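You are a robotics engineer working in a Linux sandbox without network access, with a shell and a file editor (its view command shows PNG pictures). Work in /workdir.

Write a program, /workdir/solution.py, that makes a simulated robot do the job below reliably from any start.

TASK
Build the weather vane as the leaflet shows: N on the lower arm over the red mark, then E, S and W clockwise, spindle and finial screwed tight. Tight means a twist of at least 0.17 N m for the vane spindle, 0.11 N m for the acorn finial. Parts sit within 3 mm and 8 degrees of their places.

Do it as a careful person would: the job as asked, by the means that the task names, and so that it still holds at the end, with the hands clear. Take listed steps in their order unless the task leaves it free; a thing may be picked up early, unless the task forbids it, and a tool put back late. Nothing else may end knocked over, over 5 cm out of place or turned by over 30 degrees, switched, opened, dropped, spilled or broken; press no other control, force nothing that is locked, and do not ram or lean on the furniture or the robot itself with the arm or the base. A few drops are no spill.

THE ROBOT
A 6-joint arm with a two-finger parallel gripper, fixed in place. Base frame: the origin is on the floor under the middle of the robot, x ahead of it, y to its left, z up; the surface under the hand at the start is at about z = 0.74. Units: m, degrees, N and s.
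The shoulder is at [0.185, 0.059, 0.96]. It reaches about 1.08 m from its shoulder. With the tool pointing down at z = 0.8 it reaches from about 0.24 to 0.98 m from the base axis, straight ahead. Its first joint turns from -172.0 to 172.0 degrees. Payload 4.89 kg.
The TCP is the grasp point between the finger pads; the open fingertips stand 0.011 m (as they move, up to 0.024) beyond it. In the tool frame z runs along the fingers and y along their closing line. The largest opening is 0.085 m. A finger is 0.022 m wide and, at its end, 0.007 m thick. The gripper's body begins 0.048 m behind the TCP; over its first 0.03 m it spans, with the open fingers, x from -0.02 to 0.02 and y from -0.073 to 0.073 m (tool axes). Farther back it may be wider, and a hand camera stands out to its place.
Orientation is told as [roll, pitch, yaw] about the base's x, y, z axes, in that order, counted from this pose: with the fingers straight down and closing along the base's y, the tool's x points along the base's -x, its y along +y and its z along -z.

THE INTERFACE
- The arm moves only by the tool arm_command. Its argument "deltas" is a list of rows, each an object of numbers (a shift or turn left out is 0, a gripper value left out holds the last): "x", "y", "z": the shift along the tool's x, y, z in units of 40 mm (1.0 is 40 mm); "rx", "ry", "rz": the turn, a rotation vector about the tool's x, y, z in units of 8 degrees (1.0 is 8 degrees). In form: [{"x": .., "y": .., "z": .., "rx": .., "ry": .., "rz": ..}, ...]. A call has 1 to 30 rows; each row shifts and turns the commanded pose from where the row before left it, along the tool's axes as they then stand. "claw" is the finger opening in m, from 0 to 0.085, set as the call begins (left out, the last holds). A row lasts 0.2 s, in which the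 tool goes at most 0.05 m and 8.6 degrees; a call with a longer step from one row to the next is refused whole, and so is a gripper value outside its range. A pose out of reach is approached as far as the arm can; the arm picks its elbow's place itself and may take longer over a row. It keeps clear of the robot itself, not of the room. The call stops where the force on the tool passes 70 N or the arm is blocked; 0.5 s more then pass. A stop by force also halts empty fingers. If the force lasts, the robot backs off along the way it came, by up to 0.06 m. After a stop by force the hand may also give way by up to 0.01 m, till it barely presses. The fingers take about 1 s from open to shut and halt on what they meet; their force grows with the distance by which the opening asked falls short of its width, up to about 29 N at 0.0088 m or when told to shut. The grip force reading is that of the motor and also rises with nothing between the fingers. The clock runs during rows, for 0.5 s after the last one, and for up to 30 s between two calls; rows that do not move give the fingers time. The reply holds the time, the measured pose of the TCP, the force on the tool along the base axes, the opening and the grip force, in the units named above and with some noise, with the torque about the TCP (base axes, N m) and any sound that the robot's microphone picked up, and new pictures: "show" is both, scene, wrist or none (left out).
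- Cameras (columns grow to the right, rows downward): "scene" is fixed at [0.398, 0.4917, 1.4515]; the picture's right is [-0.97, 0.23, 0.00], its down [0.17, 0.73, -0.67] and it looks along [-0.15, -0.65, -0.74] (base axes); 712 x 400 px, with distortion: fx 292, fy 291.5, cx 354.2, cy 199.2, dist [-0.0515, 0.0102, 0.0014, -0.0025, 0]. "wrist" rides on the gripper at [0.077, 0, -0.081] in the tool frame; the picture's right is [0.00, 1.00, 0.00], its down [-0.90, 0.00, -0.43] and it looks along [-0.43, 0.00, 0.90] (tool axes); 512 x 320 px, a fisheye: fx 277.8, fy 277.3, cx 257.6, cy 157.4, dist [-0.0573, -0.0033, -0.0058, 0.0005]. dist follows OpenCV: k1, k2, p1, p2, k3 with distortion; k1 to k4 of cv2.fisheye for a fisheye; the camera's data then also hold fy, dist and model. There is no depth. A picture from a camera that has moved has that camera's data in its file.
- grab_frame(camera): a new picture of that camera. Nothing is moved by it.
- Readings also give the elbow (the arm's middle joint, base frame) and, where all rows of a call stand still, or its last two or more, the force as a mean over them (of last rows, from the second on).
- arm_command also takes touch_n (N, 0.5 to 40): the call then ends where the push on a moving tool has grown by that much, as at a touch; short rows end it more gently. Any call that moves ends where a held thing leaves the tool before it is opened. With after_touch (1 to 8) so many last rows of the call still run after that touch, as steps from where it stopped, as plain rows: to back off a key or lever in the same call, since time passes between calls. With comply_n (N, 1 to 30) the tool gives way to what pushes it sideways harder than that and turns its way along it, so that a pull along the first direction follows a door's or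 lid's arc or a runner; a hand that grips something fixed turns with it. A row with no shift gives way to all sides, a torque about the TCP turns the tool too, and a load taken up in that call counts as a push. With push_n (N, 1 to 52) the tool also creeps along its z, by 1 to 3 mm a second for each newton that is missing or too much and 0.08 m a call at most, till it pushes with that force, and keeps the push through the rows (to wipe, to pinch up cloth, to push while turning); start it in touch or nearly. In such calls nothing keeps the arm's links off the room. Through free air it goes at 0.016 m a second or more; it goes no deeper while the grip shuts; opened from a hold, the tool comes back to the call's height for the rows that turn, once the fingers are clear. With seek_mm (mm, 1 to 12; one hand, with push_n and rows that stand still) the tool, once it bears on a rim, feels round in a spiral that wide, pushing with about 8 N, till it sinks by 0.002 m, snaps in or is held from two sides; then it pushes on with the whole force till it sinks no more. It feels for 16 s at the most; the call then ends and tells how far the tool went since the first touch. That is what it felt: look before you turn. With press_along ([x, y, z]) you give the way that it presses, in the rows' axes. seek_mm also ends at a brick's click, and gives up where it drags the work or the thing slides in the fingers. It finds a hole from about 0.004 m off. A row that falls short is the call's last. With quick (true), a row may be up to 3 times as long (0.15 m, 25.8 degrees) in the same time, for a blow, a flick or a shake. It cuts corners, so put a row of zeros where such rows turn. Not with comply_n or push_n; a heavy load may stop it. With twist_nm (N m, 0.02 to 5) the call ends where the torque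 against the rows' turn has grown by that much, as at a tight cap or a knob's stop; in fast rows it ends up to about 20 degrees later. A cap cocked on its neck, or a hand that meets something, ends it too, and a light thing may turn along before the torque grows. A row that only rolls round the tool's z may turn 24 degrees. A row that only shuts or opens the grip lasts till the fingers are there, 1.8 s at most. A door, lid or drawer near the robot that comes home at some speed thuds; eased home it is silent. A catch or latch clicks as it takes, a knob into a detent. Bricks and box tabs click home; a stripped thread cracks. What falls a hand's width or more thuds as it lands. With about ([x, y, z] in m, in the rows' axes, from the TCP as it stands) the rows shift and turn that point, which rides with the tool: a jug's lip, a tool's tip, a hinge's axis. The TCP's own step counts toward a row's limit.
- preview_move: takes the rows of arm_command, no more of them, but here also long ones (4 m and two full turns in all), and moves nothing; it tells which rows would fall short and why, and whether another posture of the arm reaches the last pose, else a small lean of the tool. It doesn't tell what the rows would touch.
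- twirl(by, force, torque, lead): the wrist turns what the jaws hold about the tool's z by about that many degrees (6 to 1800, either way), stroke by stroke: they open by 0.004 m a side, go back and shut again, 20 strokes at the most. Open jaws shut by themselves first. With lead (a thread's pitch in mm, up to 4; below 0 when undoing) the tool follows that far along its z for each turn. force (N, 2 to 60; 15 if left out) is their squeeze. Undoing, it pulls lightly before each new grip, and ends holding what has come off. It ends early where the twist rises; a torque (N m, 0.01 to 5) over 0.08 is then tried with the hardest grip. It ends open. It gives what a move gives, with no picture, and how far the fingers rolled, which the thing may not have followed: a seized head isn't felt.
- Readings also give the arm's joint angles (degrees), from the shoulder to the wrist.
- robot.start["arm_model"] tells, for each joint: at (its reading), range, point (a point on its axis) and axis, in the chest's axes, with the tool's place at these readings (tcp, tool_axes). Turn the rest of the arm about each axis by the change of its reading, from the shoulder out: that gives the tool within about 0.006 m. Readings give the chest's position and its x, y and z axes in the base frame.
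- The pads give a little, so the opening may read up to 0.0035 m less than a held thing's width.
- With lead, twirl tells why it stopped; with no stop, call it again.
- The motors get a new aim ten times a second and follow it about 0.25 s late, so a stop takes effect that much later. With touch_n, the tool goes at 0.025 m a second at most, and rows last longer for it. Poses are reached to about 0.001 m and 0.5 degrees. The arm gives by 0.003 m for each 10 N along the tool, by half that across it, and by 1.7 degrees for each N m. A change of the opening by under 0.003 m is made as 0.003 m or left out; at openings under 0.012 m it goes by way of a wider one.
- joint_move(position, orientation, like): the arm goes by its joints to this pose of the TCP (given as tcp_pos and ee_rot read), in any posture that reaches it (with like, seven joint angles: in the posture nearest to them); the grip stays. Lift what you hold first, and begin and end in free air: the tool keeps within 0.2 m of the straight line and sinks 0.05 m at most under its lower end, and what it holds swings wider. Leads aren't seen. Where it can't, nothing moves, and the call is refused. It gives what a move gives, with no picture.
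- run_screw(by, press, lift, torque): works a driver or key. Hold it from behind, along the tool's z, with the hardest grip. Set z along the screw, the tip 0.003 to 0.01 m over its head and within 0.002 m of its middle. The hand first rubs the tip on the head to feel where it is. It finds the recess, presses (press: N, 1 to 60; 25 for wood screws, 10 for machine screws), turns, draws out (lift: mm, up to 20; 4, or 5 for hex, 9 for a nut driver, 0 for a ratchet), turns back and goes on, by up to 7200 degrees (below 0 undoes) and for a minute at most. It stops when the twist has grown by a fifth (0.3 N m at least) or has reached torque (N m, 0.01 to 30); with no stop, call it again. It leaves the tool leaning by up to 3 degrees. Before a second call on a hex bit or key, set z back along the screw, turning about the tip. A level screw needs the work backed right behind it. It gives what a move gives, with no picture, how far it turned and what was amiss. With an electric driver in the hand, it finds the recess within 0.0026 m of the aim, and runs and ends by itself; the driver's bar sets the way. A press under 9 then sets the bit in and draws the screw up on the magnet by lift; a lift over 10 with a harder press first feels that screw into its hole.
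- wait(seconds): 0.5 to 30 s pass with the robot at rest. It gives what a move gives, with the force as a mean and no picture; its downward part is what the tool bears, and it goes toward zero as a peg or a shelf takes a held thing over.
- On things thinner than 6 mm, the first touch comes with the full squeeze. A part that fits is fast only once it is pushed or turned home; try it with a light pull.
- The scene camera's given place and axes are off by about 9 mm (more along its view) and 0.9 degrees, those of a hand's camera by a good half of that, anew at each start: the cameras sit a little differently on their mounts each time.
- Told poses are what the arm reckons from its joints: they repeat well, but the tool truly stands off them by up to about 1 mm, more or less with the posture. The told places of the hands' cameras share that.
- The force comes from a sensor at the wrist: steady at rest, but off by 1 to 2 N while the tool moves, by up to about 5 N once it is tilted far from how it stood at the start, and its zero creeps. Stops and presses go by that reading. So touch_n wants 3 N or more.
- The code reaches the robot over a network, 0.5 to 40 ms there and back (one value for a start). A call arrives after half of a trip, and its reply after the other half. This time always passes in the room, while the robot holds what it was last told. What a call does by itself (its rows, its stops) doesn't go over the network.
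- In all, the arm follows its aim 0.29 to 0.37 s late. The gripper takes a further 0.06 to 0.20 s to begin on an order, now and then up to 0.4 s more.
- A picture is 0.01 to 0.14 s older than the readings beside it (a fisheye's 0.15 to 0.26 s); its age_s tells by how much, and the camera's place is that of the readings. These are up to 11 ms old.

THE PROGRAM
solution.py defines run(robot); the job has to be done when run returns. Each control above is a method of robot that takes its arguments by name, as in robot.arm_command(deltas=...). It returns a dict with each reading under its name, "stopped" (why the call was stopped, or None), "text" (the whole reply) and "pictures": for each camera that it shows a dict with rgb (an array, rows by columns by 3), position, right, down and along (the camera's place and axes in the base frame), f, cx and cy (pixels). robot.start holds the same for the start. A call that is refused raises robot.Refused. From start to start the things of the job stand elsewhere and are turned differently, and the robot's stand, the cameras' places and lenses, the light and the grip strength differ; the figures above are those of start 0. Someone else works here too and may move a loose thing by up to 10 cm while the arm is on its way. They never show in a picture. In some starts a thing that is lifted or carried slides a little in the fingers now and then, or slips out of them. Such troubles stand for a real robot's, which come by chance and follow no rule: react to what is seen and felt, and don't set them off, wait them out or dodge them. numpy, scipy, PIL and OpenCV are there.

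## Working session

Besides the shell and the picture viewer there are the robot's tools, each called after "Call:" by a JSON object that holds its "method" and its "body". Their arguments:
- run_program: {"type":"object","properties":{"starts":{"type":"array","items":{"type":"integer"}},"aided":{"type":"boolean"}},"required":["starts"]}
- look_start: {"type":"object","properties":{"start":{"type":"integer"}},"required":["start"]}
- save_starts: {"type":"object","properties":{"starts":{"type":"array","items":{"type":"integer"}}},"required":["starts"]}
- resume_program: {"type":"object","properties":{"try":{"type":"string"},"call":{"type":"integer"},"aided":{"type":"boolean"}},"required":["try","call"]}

Start 0 reads:
clock: 0.0
tcp_pos: [0.4152, -0.4359, 0.9993]
ee_rot: [0.0, 0.0, 0.0]
contact_force: [0.0, 0.0, 0.0]
ft_torque: [0.0, 0.0, 0.0]
width: 0.0851
grasp_force: 0.1
joint angles: [-64.6, 10.6, 0.0, 99.7, 110.3, 90.0, -64.6]
elbow: [0.0998, -0.068, 1.378]
chest position: [-0.0001, 0.0001, 0.9601]
chest axes: [[1.0, 0.0, 0.0], [0.0, 1.0, 0.0], [0.0, 0.0, 1.0]]
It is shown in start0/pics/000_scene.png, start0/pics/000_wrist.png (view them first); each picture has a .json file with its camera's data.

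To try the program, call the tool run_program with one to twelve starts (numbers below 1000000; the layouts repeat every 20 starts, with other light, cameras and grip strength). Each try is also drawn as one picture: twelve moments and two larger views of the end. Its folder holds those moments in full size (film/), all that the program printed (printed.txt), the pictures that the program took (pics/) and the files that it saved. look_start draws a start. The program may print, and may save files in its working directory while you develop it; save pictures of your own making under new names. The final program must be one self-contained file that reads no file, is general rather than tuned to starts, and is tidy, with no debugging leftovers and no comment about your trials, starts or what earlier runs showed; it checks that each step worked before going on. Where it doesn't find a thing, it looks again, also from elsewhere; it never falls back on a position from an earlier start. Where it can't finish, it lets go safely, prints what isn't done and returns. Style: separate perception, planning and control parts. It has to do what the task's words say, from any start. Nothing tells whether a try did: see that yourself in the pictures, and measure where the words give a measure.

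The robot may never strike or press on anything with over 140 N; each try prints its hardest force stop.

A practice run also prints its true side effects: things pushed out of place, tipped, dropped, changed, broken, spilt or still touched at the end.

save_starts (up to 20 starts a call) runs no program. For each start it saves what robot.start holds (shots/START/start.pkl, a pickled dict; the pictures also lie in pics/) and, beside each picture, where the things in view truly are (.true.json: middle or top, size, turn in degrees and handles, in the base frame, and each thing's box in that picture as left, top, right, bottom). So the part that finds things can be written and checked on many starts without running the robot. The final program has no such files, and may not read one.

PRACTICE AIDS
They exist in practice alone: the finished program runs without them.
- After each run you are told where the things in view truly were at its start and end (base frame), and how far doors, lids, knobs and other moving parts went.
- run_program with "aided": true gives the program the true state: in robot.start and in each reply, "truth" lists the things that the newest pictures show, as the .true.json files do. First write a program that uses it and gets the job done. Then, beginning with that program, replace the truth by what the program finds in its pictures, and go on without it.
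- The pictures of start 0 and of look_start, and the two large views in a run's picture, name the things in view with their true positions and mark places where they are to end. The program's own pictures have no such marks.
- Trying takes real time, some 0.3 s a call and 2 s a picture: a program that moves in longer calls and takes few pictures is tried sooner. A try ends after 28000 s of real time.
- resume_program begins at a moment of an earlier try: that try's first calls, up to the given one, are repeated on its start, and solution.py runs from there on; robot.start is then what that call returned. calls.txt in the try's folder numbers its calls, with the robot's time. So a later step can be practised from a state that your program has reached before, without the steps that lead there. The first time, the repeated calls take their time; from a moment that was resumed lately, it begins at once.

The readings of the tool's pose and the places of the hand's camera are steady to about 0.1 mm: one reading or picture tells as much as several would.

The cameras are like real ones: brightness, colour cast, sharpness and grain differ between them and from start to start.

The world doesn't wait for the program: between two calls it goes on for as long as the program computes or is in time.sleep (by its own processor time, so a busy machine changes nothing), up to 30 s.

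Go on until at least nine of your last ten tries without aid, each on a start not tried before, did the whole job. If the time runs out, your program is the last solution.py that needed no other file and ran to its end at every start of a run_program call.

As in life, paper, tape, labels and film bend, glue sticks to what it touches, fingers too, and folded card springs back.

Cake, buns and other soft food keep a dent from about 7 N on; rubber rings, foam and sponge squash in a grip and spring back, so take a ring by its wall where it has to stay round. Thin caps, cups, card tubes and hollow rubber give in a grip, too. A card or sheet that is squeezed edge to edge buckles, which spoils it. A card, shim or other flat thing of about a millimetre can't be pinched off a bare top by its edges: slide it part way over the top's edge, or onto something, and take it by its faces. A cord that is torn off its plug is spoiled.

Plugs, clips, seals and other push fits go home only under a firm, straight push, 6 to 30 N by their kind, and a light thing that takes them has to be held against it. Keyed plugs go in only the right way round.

```bash
cd /workdir; ls -laR . | head -50; cat start0/pics/*.json; nproc; python3 -V; pip list 2>/dev/null
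```

```text
.:
total 16
drwxr-xr-x  4 agent agent 4096 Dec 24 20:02 .
drwxr-xr-x 22 root  root  4096 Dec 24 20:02 ..
drwxr-xr-x  2 agent agent 4096 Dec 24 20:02 pics
drwxr-xr-x  3 agent agent 4096 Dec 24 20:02 start0

./pics:
total 8
drwxr-xr-x 2 agent agent 4096 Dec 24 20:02 .
drwxr-xr-x 4 agent agent 4096 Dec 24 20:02 ..

./start0:
total 12
drwxr-xr-x 3 agent agent 4096 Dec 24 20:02 .
drwxr-xr-x 4 agent agent 4096 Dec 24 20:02 ..
drwxr-xr-x 2 agent agent 4096 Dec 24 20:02 pics

./start0/pics:
total 716
drwxr-xr-x 2 agent agent   4096 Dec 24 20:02 .
drwxr-xr-x 3 agent agent   4096 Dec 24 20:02 ..
-rw-r--r-- 1 agent agent    274 Jan  1  1970 000_scene.json
-rw-r--r-- 1 agent agent 459197 Jan  1  1970 000_scene.png
-rw-r--r-- 1 agent agent    275 Jan  1  1970 000_wrist.json
-rw-r--r-- 1 agent agent 251252 Jan  1  1970 000_wrist.png
{"position": [0.398, 0.4917, 1.4515], "right": [-0.9734, 0.229, 0.0], "down": [0.1706, 0.7252, -0.6671], "along": [-0.1528, -0.6494, -0.745], "f": 292.0, "cx": 354.2, "cy": 199.2, "fy": 291.5, "dist": [-0.0515, 0.0102, 0.0014, -0.0025, 0], "model": "radial", "age_s": 0.049}{"position": [0.3376, -0.4362, 1.0809], "right": [-0.0023, 1.0, -0.0008], "down": [0.9027, 0.0025, 0.4304], "along": [0.4304, 0.0003, -0.9027], "f": 277.8, "cx": 257.6, "cy": 157.4, "fy": 277.3, "dist": [-0.0573, -0.0033, -0.0058, 0.0005], "model": "fisheye", "age_s": 0.214}2
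Python 3.13.15
```

View /workdir/start0/pics/000_scene.png

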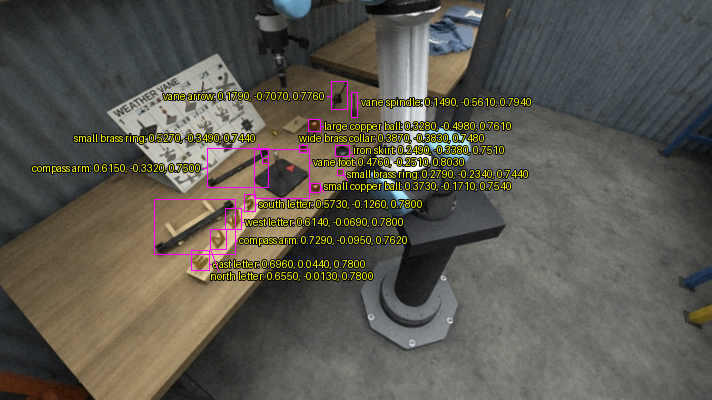

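View /workdir/start0/pics/000_wrist.png

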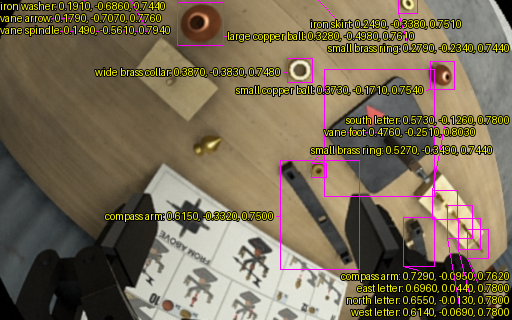

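Call:
{"method": "save_starts", "body": {"starts": [0,1,2,3,4,5,6,7,8,9,10,11,12,13,14,15,16,17,18,19]}}

```text
shots/0: start.pkl, pics/000_scene.true.json, pics/000_wrist.true.json
shots/1: start.pkl, pics/000_scene.true.json, pics/000_wrist.true.json
shots/2: start.pkl, pics/000_scene.true.json, pics/000_wrist.true.json
shots/3: start.pkl, pics/000_scene.true.json, pics/000_wrist.true.json
shots/4: start.pkl, pics/000_scene.true.json, pics/000_wrist.true.json
shots/5: start.pkl, pics/000_scene.true.json, pics/000_wrist.true.json
shots/6: start.pkl, pics/000_scene.true.json, pics/000_wrist.true.json
shots/7: start.pkl, pics/000_scene.true.json, pics/000_wrist.true.json
shots/8: start.pkl, pics/000_scene.true.json, pics/000_wrist.true.json
shots/9: start.pkl, pics/000_scene.true.json, pics/000_wrist.true.json
shots/10: start.pkl, pics/000_scene.true.json, pics/000_wrist.true.json
shots/11: start.pkl, pics/000_scene.true.json, pics/000_wrist.true.json
shots/12: start.pkl, pics/000_scene.true.json, pics/000_wrist.true.json
shots/13: start.pkl, pics/000_scene.true.json, pics/000_wrist.true.json
shots/14: start.pkl, pics/000_scene.true.json, pics/000_wrist.true.json
shots/15: start.pkl, pics/000_scene.true.json, pics/000_wrist.true.json
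shots/16: start.pkl, pics/000_scene.true.json, pics/000_wrist.true.json
shots/17: start.pkl, pics/000_scene.true.json, pics/000_wrist.true.json
shots/18: start.pkl, pics/000_scene.true.json, pics/000_wrist.true.json
shots/19: start.pkl, pics/000_scene.true.json, pics/000_wrist.true.json
```

```bash
cd /workdir; ls -R shots | head -30; cat shots/0/pics/*.true.json; python3 -c "
import numpy, scipy, cv2, PIL; print(numpy.__version__, scipy.__version__, cv2.__version__, PIL.__version__)"; free -g; python3 -c "import torch"; python3 -c "import sklearn";  python3 -c "import matplotlib"; which gcc g++
```

```text
shots:
0
1
10
11
12
13
14
15
16
17
18
19
2
3
4
5
6
7
8
9

shots/0:
pics
start.pkl

shots/0/pics:
000_scene.json
000_scene.png
000_scene.true.json
{"time_s": 0.0, "things": [{"name": "vane foot", "centre": [0.476, -0.251, 0.803], "size": [0.136, 0.136, 0.126], "yaw": -139.0, "tilt": 0, "foot_top_z": [0.74, 0.865], "box": [254, 149, 309, 198]}, {"name": "iron skirt", "centre": [0.249, -0.338, 0.751], "size": [0.052, 0.052, 0.022], "yaw": 15.0, "tilt": 0, "foot_top_z": [0.74, 0.762], "box": [335, 145, 349, 156]}, {"name": "large copper ball", "centre": [0.328, -0.498, 0.761], "size": [0.048, 0.048, 0.042], "yaw": -116.0, "tilt": 0, "foot_top_z": [0.74, 0.782], "box": [308, 119, 320, 131]}, {"name": "wide brass collar", "centre": [0.387, -0.383, 0.748], "size": [0.029, 0.029, 0.015], "yaw": 176.0, "tilt": 0, "foot_top_z": [0.74, 0.755], "box": [299, 145, 307, 152]}, {"name": "compass arm", "centre": [0.729, -0.095, 0.762], "size": [0.232, 0.022, 0.02], "yaw": -147.0, "tilt": 0, "foot_top_z": [0.752, 0.772], "box": [154, 199, 235, 254]}, {"name": "compass arm", "centre": [0.615, -0.332, 0.75], "size": [0.232, 0.022, 0.02], "yaw": 33.0, "tilt": 0, "foot_top_z": [0.74, 0.76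], "box": [207, 148, 268, 187]}, {"name": "iron washer", "centre": [0.191, -0.686, 0.744], "size": [0.032, 0.032, 0.008], "yaw": 26.0, "tilt": 0, "foot_top_z": [0.74, 0.748]}, {"name": "small copper ball", "centre": [0.373, -0.171, 0.754], "size": [0.032, 0.032, 0.028], "yaw": -55.0, "tilt": 0, "foot_top_z": [0.74, 0.768], "box": [310, 183, 320, 192]}, {"name": "small brass ring", "centre": [0.279, -0.234, 0.744], "size": [0.02, 0.02, 0.008], "yaw": -28.0, "tilt": 0, "foot_top_z": [0.74, 0.748], "box": [337, 169, 343, 175]}, {"name": "vane arrow", "centre": [0.179, -0.707, 0.776], "size": [0.258, 0.02, 0.056], "yaw": -116.0, "tilt": 0, "foot_top_z": [0.748, 0.804], "box": [331, 81, 347, 109]}, {"name": "small brass ring", "centre": [0.527, -0.349, 0.744], "size": [0.02, 0.02, 0.008], "yaw": -125.0, "tilt": 0, "foot_top_z": [0.74, 0.748], "box": [262, 158, 268, 163]}, {"name": "east letter", "centre": [0.696, 0.044, 0.78], "size": [0.034, 0.006, 0.063], "yaw": -126.0, "tilt": 0, "foot_top_z": [0.749, 0.812], "box": [191, 250, 209, 270]}, {"name": "north letter", "centre": [0.655, -0.013, 0.78], "size": [0.034, 0.006, 0.063], "yaw": -126.0, "tilt": 0, "foot_top_z": [0.749, 0.812], "box": [210, 229, 226, 249]}, {"name": "west letter", "centre": [0.614, -0.069, 0.78], "size": [0.049, 0.006, 0.063], "yaw": -126.0, "tilt": 0, "foot_top_z": [0.749, 0.812], "box": [225, 208, 241, 229]}, {"name": "south letter", "centre": [0.573, -0.126, 0.78], "size": [0.034, 0.006, 0.063], "yaw": -126.0, "tilt": 0, "foot_top_z": [0.749, 0.812], "box": [244, 194, 255, 211]}, {"name": "vane spindle", "centre": [0.149, -0.561, 0.794], "size": [0.024, 0.024, 0.107], "yaw": -156.0, "tilt": 0, "foot_top_z": [0.74, 0.847], "box": [351, 92, 357, 117]}]}{"time_s": 0.0, "things": [{"name": "vane foot", "centre":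 [0.476, -0.251, 0.803], "size": [0.136, 0.136, 0.126], "yaw": -139.0, "tilt": 0, "foot_top_z": [0.74, 0.865], "box": [324, 69, 434, 196]}, {"name": "iron skirt", "centre": [0.249, -0.338, 0.751], "size": [0.052, 0.052, 0.022], "yaw": 15.0, "tilt": 0, "foot_top_z": [0.74, 0.762], "box": [310, -53, 361, -9]}, {"name": "large copper ball", "centre": [0.328, -0.498, 0.761], "size": [0.048, 0.048, 0.042], "yaw": -116.0, "tilt": 0, "foot_top_z": [0.74, 0.782], "box": [177, 2, 223, 45]}, {"name": "wide brass collar", "centre": [0.387, -0.383, 0.748], "size": [0.029, 0.029, 0.015], "yaw": 176.0, "tilt": 0, "foot_top_z": [0.74, 0.755], "box": [287, 58, 312, 82]}, {"name": "compass arm", "centre": [0.729, -0.095, 0.762], "size": [0.232, 0.022, 0.02], "yaw": -147.0, "tilt": 0, "foot_top_z": [0.752, 0.772], "box": [403, 217, 434, 266]}, {"name": "compass arm", "centre": [0.615, -0.332, 0.75], "size": [0.232, 0.022, 0.02], "yaw": 33.0, "tilt": 0, "foot_top_z": [0.74, 0.76], "box": [280, 160, 359, 269]}, {"name": "iron washer", "centre": [0.191, -0.686, 0.744], "size": [0.032, 0.032, 0.008], "yaw": 26.0, "tilt": 0, "foot_top_z": [0.74, 0.748], "box": [69, -53, 100, -22]}, {"name": "small copper ball", "centre": [0.373, -0.171, 0.754], "size": [0.032, 0.032, 0.028], "yaw": -55.0, "tilt": 0, "foot_top_z": [0.74, 0.768], "box": [430, 61, 454, 89]}, {"name": "small brass ring", "centre": [0.279, -0.234, 0.744], "size": [0.02, 0.02, 0.008], "yaw": -28.0, "tilt": 0, "foot_top_z": [0.74, 0.748], "box": [398, -6, 417, 13]}, {"name": "vane arrow", "centre": [0.179, -0.707, 0.776], "size": [0.258, 0.02, 0.056], "yaw": -116.0, "tilt": 0, "foot_top_z": [0.748, 0.804], "box": [-2, -100, 159, 31]}, {"name": "small brass ring", "centre": [0.527, -0.349, 0.744], "size": [0.02, 0.02, 0.008], "yaw": -125.0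, "tilt": 0, "foot_top_z": [0.74, 0.748], "box": [311, 163, 326, 177]}, {"name": "east letter", "centre": [0.696, 0.044, 0.78], "size": [0.034, 0.006, 0.063], "yaw": -126.0, "tilt": 0, "foot_top_z": [0.749, 0.812], "box": [467, 229, 488, 258]}, {"name": "north letter", "centre": [0.655, -0.013, 0.78], "size": [0.034, 0.006, 0.063], "yaw": -126.0, "tilt": 0, "foot_top_z": [0.749, 0.812], "box": [458, 218, 480, 249]}, {"name": "west letter", "centre": [0.614, -0.069, 0.78], "size": [0.049, 0.006, 0.063], "yaw": -126.0, "tilt": 0, "foot_top_z": [0.749, 0.812], "box": [447, 205, 472, 238]}, {"name": "south letter", "centre": [0.573, -0.126, 0.78], "size": [0.034, 0.006, 0.063], "yaw": -126.0, "tilt": 0, "foot_top_z": [0.749, 0.812], "box": [432, 190, 457, 219]}, {"name": "vane spindle", "centre": [0.149, -0.561, 0.794], "size": [0.024, 0.024, 0.107], "yaw": -156.0, "tilt": 0, "foot_top_z": [0.74, 0.847], "box": [98, -123, 190, -57]}]}2.3.5 1.16.1 4.12.0 12.3.0
               total        used        free      shared  buff/cache   available
Mem:               3           0           3           0           0           3
Swap:              0           0           0Traceback (most recent call last):
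  File "<string>", line 1, in <module>
    import torch
ModuleNotFoundError: No module named 'torch'
Traceback (most recent call last):
  File "<string>", line 1, in <module>
    import sklearn
ModuleNotFoundError: No module named 'sklearn'
Traceback (most recent call last):
  File "<string>", line 1, in <module>
    import matplotlib
ModuleNotFoundError: No module named 'matplotlib'
which: no gcc in (/usr/local/sbin:/usr/local/bin:/usr/sbin:/usr/bin:/sbin:/bin)
which: no g++ in (/usr/local/sbin:/usr/local/bin:/usr/sbin:/usr/bin:/sbin:/bin)
```

```bash
cd /workdir; python3 -c "
import pickle
s=pickle.load(open('shots/0/start.pkl','rb'))
for k,v in s.items():
    if k=='pictures':
        for c,p in v.items(): print(c,{a:(b if a!='rgb' else b.shape) for a,b in p.items()})
    else: print(k,v)
from PIL import Image
for c in ['scene','wrist']:
    im=Image.fromarray(s['pictures'][c]['rgb']); im.resize((im.width*2,im.height*2),Image.LANCZOS).save('pics/s0_%s.png'%c)
"; ls shots/0/pics
```

```text
stopped None
text clock: 0.0
tcp_pos: [0.4152, -0.4359, 0.9993]
ee_rot: [0.0, 0.0, 0.0]
contact_force: [0.0, 0.0, 0.0]
ft_torque: [0.0, 0.0, 0.0]
width: 0.0851
grasp_force: 0.1
joint angles: [-64.6, 10.6, 0.0, 99.7, 110.3, 90.0, -64.6]
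elbow: [0.0998, -0.068, 1.378]
chest position: [-0.0001, 0.0001, 0.9601]
chest axes: [[1.0, 0.0, 0.0], [0.0, 1.0, 0.0], [0.0, 0.0, 1.0]]
clock 0.0
tcp_pos [0.4152, -0.4359, 0.9993]
ee_rot [0.0, 0.0, 0.0]
contact_force [0.0, 0.0, 0.0]
ft_torque [0.0, 0.0, 0.0]
width 0.0851
grasp_force 0.1
joint angles [-64.6, 10.6, 0.0, 99.7, 110.3, 90.0, -64.6]
elbow [0.0998, -0.068, 1.378]
chest position [-0.0001, 0.0001, 0.9601]
chest axes [[1.0, 0.0, 0.0], [0.0, 1.0, 0.0], [0.0, 0.0, 1.0]]
scene {'position': array([0.398 , 0.4917, 1.4515]), 'right': array([-0.9734,  0.229 ,  0.    ]), 'down': array([ 0.1706,  0.7252, -0.6671]), 'along': array([-0.1528, -0.6494, -0.745 ]), 'f': 292.0, 'cx': 354.2, 'cy': 199.2, 'fy': 291.5, 'dist': array([-0.0515,  0.0102,  0.0014, -0.0025,  0.    ]), 'model': 'radial', 'age_s': 0.049, 'rgb': (400, 712, 3)}
wrist {'position': array([ 0.3376, -0.4362,  1.0809]), 'right': array([-2.3e-03,  1.0e+00, -8.0e-04]), 'down': array([0.9027, 0.0025, 0.4304]), 'along': array([ 4.304e-01,  3.000e-04, -9.027e-01]), 'f': 277.8, 'cx': 257.6, 'cy': 157.4, 'fy': 277.3, 'dist': array([-0.0573, -0.0033, -0.0058,  0.0005]), 'model': 'fisheye', 'age_s': 0.214, 'rgb': (320, 512, 3)}
arm_model {'at': [-64.63, 10.64, 0.0, 99.71, 110.33, 90.0, -64.6], 'range': [[-170.0, 170.0], [-95.0, 112.0], [0.0, 0.0], [2.0, 164.0], [-66.0, 273.0], [-170.0, 170.0], [-175.0, 175.0]], 'point': [[0.06, 0.0, 0.0], [0.1847, 0.0591, 0.0], [0.1847, 0.0591, 0.0], [0.0999, -0.0679, 0.4177], [0.2574, -0.4, 0.2814], [0.3722, -0.3456, 0.2814], [0.415, -0.4359, 0.1814]], 'axis': [[0.0, 0.0, 1.0], [0.9035, 0.4285, 0.0], [0.0, 0.0, 0.0], [0.9035, 0.4285, 0.0], [-0.9035, -0.4285, 0.0], [-0.4285, 0.9035, 0.0002], [-0.0002, 0.0002, -1.0]], 'slides': [False, False, False, False, False, False, False], 'tcp': [0.415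, -0.4359, 0.0393], 'tool_axes': [[-1.0, 0.0005, 0.0002], [0.0005, 1.0, 0.0002], [-0.0002, 0.0002, -1.0]]}
000_scene.json
000_scene.png
000_scene.true.json
000_wrist.json
000_wrist.png
000_wrist.true.json
```

View /workdir/pics/s0_scene.png

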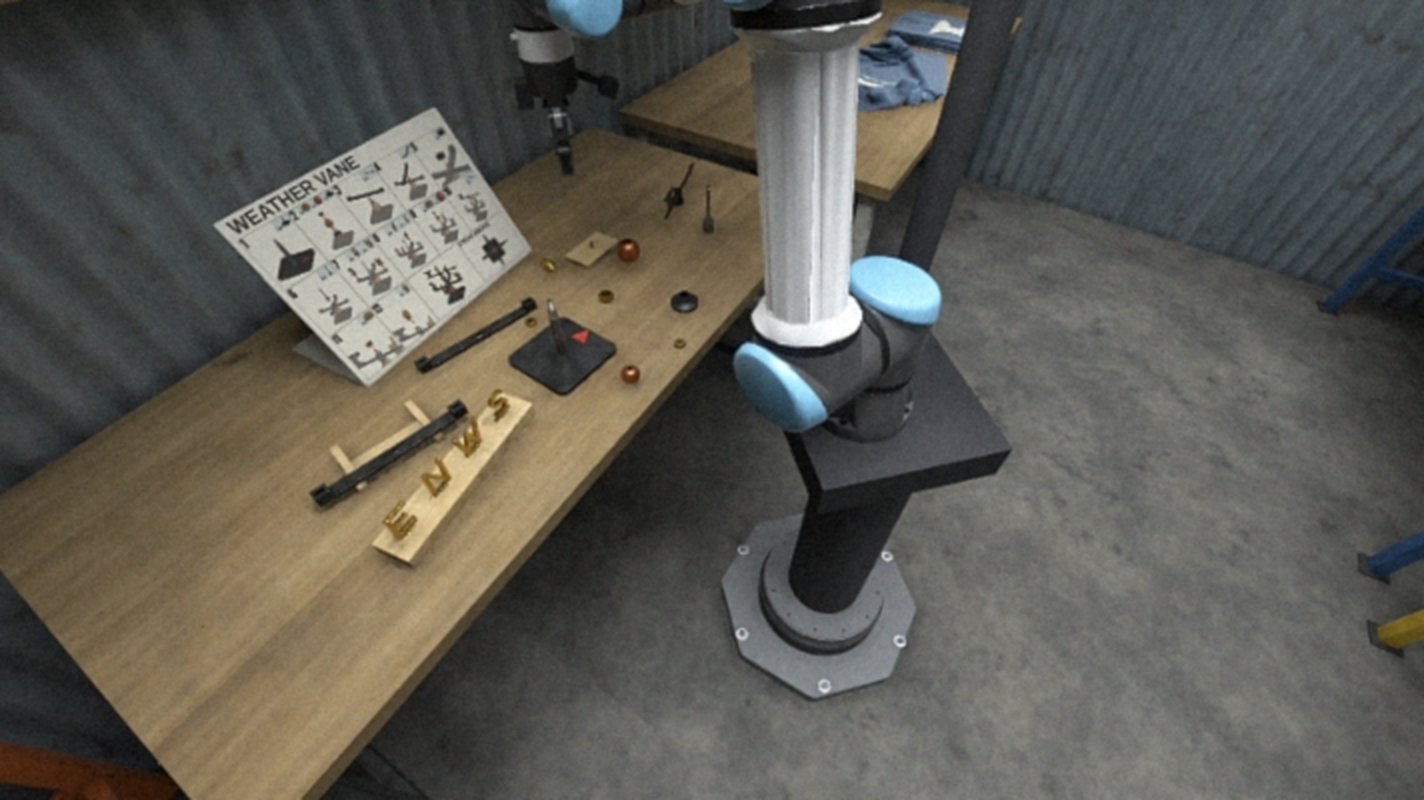

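View /workdir/pics/s0_wrist.png

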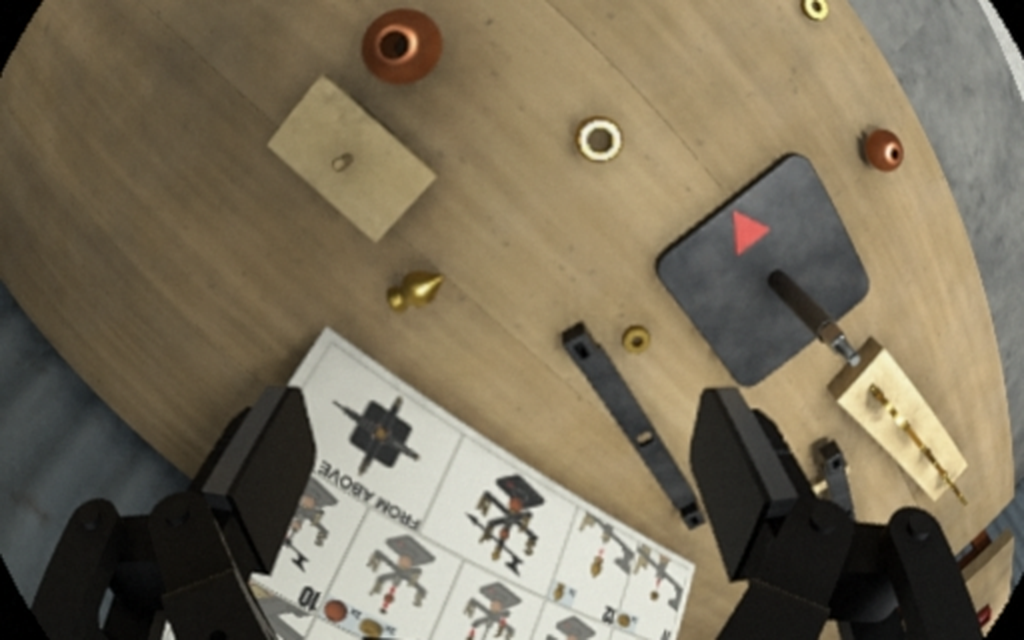

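```bash
cd /workdir; cat > sheet.py <<'E'
import pickle,sys
from PIL import Image, ImageDraw
for g in range(0,20,4):
    S=Image.new('RGB',(712+512+20,400*4))
    for i in range(4):
        s=pickle.load(open(f'shots/{g+i}/start.pkl','rb'))
        S.paste(Image.fromarray(s['pictures']['scene']['rgb']),(0,400*i))
        S.paste(Image.fromarray(s['pictures']['wrist']['rgb']),(720,400*i))
        ImageDraw.Draw(S).text((725,400*i+330),f"start {g+i} tcp {s['tcp_pos']} rot {s['ee_rot']}",fill='white')
    S.save(f'pics/sheet{g}.png')
E
python3 sheet.py
python3 - <<'E'
import pickle,json
for i in range(20):
    s=pickle.load(open(f'/workdir/shots/{i}/start.pkl','rb'))
    print(i,s['tcp_pos'],s['ee_rot'],s['joint angles'],s['chest position'],s['pictures']['scene']['position'], s['pictures']['scene']['rgb'].shape,s['pictures']['wrist']['rgb'].shape,s['pictures']['wrist']['f'], s['pictures']['wrist']['position']-s['tcp_pos'], s['pictures']['wrist']['along'])
E
```

```text
0 [0.4152, -0.4359, 0.9993] [0.0, 0.0, 0.0] [-64.6, 10.6, 0.0, 99.7, 110.3, 90.0, -64.6] [-0.0001, 0.0001, 0.9601] [0.398  0.4917 1.4515] (400, 712, 3) (320, 512, 3) 277.8 [-0.0776 -0.0003  0.0816] [ 4.304e-01  3.000e-04 -9.027e-01]
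1 [0.4512, -0.3371, 1.0251] [0.0, 0.0, 0.0] [-55.8, 3.4, 0.0, 104.0, 107.4, 90.0, -55.8] [-0.0, -0.0001, 0.9601] [0.4073 0.641  1.4555] (400, 712, 3) (320, 512, 3) 277.8 [-0.0768 -0.0008  0.0815] [ 4.290e-01 -3.000e-04 -9.033e-01]
2 [0.0484, -0.5206, 1.0507] [0.0, 0.0, -0.1] [-106.2, 2.9, 0.0, 100.6, 103.5, 90.0, -106.1] [-0.0001, -0.0001, 0.9602] [ 0.2228 -0.6473  1.4487] (400, 712, 3) (320, 512, 3) 277.8 [-0.0761  0.      0.082 ] [ 4.309e-01 -8.000e-04 -9.024e-01]
3 [0.1249, -0.471, 1.0293] [0.0, 0.0, 0.2] [-98.5, -2.6, 0.0, 109.3, 106.7, 90.0, -98.8] [0.0001, 0.0, 0.9602] [ 0.2253 -0.5     1.4493] (400, 712, 3) (320, 512, 3) 277.8 [-0.0777 -0.0008  0.0817] [ 4.308e-01  9.000e-04 -9.025e-01]
4 [0.1809, -0.5366, 1.0047] [0.0, 0.0, -0.1] [-91.4, 8.8, 0.0, 101.1, 109.9, 90.0, -91.3] [-0.0001, -0.0, 0.96] [ 0.3969 -0.644   1.45  ] (400, 712, 3) (320, 512, 3) 277.8 [-0.0763 -0.0003  0.0817] [ 4.318e-01  9.000e-04 -9.020e-01]
5 [0.5601, 0.014, 1.0198] [0.0, 0.0, 0.0] [-13.9, 1.3, 0.0, 107.0, 108.3, 90.0, -13.9] [-0.0002, -0.0, 0.96] [ 0.0593 -0.4977  1.4524] (400, 712, 3) (320, 512, 3) 277.8 [-0.0768  0.0008  0.0817] [ 4.316e-01 -2.000e-04 -9.021e-01]
6 [0.2413, -0.4469, 1.0679] [0.0, 0.0, -0.1] [-84.1, -2.8, 0.0, 103.8, 100.9, 90.0, -84.0] [0.0002, -0.0, 0.9602] [ 0.4028 -0.6459  1.4491] (400, 712, 3) (320, 512, 3) 277.8 [-0.0764 -0.0002  0.0816] [ 4.310e-01  3.000e-04 -9.024e-01]
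7 [0.3935, -0.3179, 1.0071] [-0.1, 0.0, -0.1] [-60.5, -3.7, 0.0, 113.9, 110.2, 90.0, -60.4] [-0.0001, -0.0, 0.96] [ 0.222  -0.6458  1.4489] (400, 712, 3) (320, 512, 3) 277.8 [-0.0763  0.0008  0.0817] [ 0.429  -0.0037 -0.9034]
8 [0.2168, -0.5198, 1.0382] [0.0, 0.0, 0.0] [-87.5, 6.4, 0.0, 98.7, 105.1, 90.0, -87.5] [-0.0001, -0.0, 0.96] [ 0.2218 -0.6459  1.2889] (400, 712, 3) (320, 512, 3) 277.8 [-0.0766  0.0004  0.0815] [ 4.289e-01  1.000e-04 -9.034e-01]
9 [0.5959, -0.1162, 1.0597] [-0.1, -0.1, 0.0] [-26.3, 6.5, 0.0, 95.4, 102.0, 90.0, -26.4] [-0.0002, -0.0, 0.96] [0.2246 0.4887 1.2969] (400, 712, 3) (320, 512, 3) 277.8 [-0.0755 -0.0002  0.0779] [ 4.310e-01 -5.000e-04 -9.024e-01]
10 [0.4383, -0.245, 1.0433] [0.0, 0.0, 0.0] [-50.2, -6.7, 0.0, 111.0, 104.3, 90.0, -50.3] [-0.0, -0.0001, 0.9602] [0.4056 0.64   1.4553] (400, 712, 3) (320, 512, 3) 277.8 [-0.0766 -0.0011  0.0819] [ 4.310e-01  5.000e-04 -9.024e-01]
11 [0.0904, -0.5881, 1.0548] [-0.1, 0.0, 0.0] [-100.2, 12.1, 0.0, 89.5, 101.7, 90.0, -100.2] [0.0001, -0.0001, 0.9598] [ 0.3929 -0.6461  1.451 ] (400, 712, 3) (320, 512, 3) 277.8 [-0.0779 -0.0003  0.0818] [ 0.4307 -0.0031 -0.9025]
12 [0.528, -0.2955, 0.9891] [0.0, 0.0, -0.1] [-46.3, 10.0, 0.0, 102.1, 112.1, 90.0, -46.2] [0.0001, 0.0002, 0.9599] [ 0.3969 -0.6439  1.2901] (400, 712, 3) (320, 512, 3) 277.8 [-0.0767 -0.0004  0.0814] [ 4.304e-01 -8.000e-04 -9.026e-01]
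13 [0.3595, -0.2928, 1.0078] [0.0, 0.0, 0.0] [-63.0, -9.9, 0.0, 119.1, 109.1, 90.0, -63.0] [0.0001, 0.0003, 0.9602] [0.4061 0.4898 1.4561] (400, 712, 3) (320, 512, 3) 277.8 [-0.0768  0.0005  0.0817] [ 4.300e-01  4.000e-04 -9.028e-01]
14 [0.222, -0.5375, 1.0002] [0.0, 0.0, 0.0] [-87.0, 10.5, 0.0, 99.7, 110.3, 90.0, -87.0] [0.0001, 0.0, 0.9599] [ 0.3986 -0.6464  1.4487] (400, 712, 3) (320, 512, 3) 277.8 [-0.0761  0.0005  0.0816] [ 0.4284 -0.001  -0.9036]
15 [0.2198, -0.6016, 0.9834] [0.0, 0.0, 0.0] [-87.6, 19.3, 0.0, 91.0, 110.3, 90.0, -87.6] [-0.0001, -0.0001, 0.9599] [ 0.3995 -0.4964  1.4487] (400, 712, 3) (320, 512, 3) 277.8 [-0.0779 -0.0003  0.0815] [ 0.4315  0.0014 -0.9021]
16 [0.371, -0.2401, 1.0494] [0.0, 0.0, -0.1] [-57.6, -15.7, 0.0, 117.1, 101.4, 90.0, -57.5] [0.0001, 0.0001, 0.9599] [ 0.0567 -0.6434  1.2921] (400, 712, 3) (320, 512, 3) 277.8 [-0.0762 -0.0004  0.0816] [ 4.318e-01  1.000e-04 -9.019e-01]
17 [0.3153, -0.527, 1.0905] [0.0, 0.0, 0.0] [-77.4, 10.9, 0.0, 85.6, 96.5, 90.0, -77.3] [0.0001, 0.0, 0.9599] [0.392  0.6422 1.4546] (400, 712, 3) (320, 512, 3) 277.8 [-7.74e-02 -1.00e-04  8.16e-02] [ 0.4302  0.0011 -0.9027]
18 [-0.0498, -0.5561, 0.9928] [-0.1, 0.0, 0.1] [-114.9, 11.5, 0.0, 99.7, 111.3, 89.9, -115.0] [0.0001, -0.0001, 0.96] [ 0.3952 -0.6475  1.4493] (400, 712, 3) (320, 512, 3) 277.8 [-0.0785  0.      0.0811] [ 0.431  -0.002  -0.9023]
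19 [0.1279, -0.4203, 0.9848] [0.0, 0.0, 0.0] [-99.2, -7.6, 0.0, 120.8, 113.2, 90.0, -99.2] [-0.0, 0.0001, 0.96] [ 0.225  -0.4972  1.2894] (400, 712, 3) (320, 512, 3) 277.8 [-0.077   0.0008  0.0817] [ 0.431  -0.0013 -0.9024]
```

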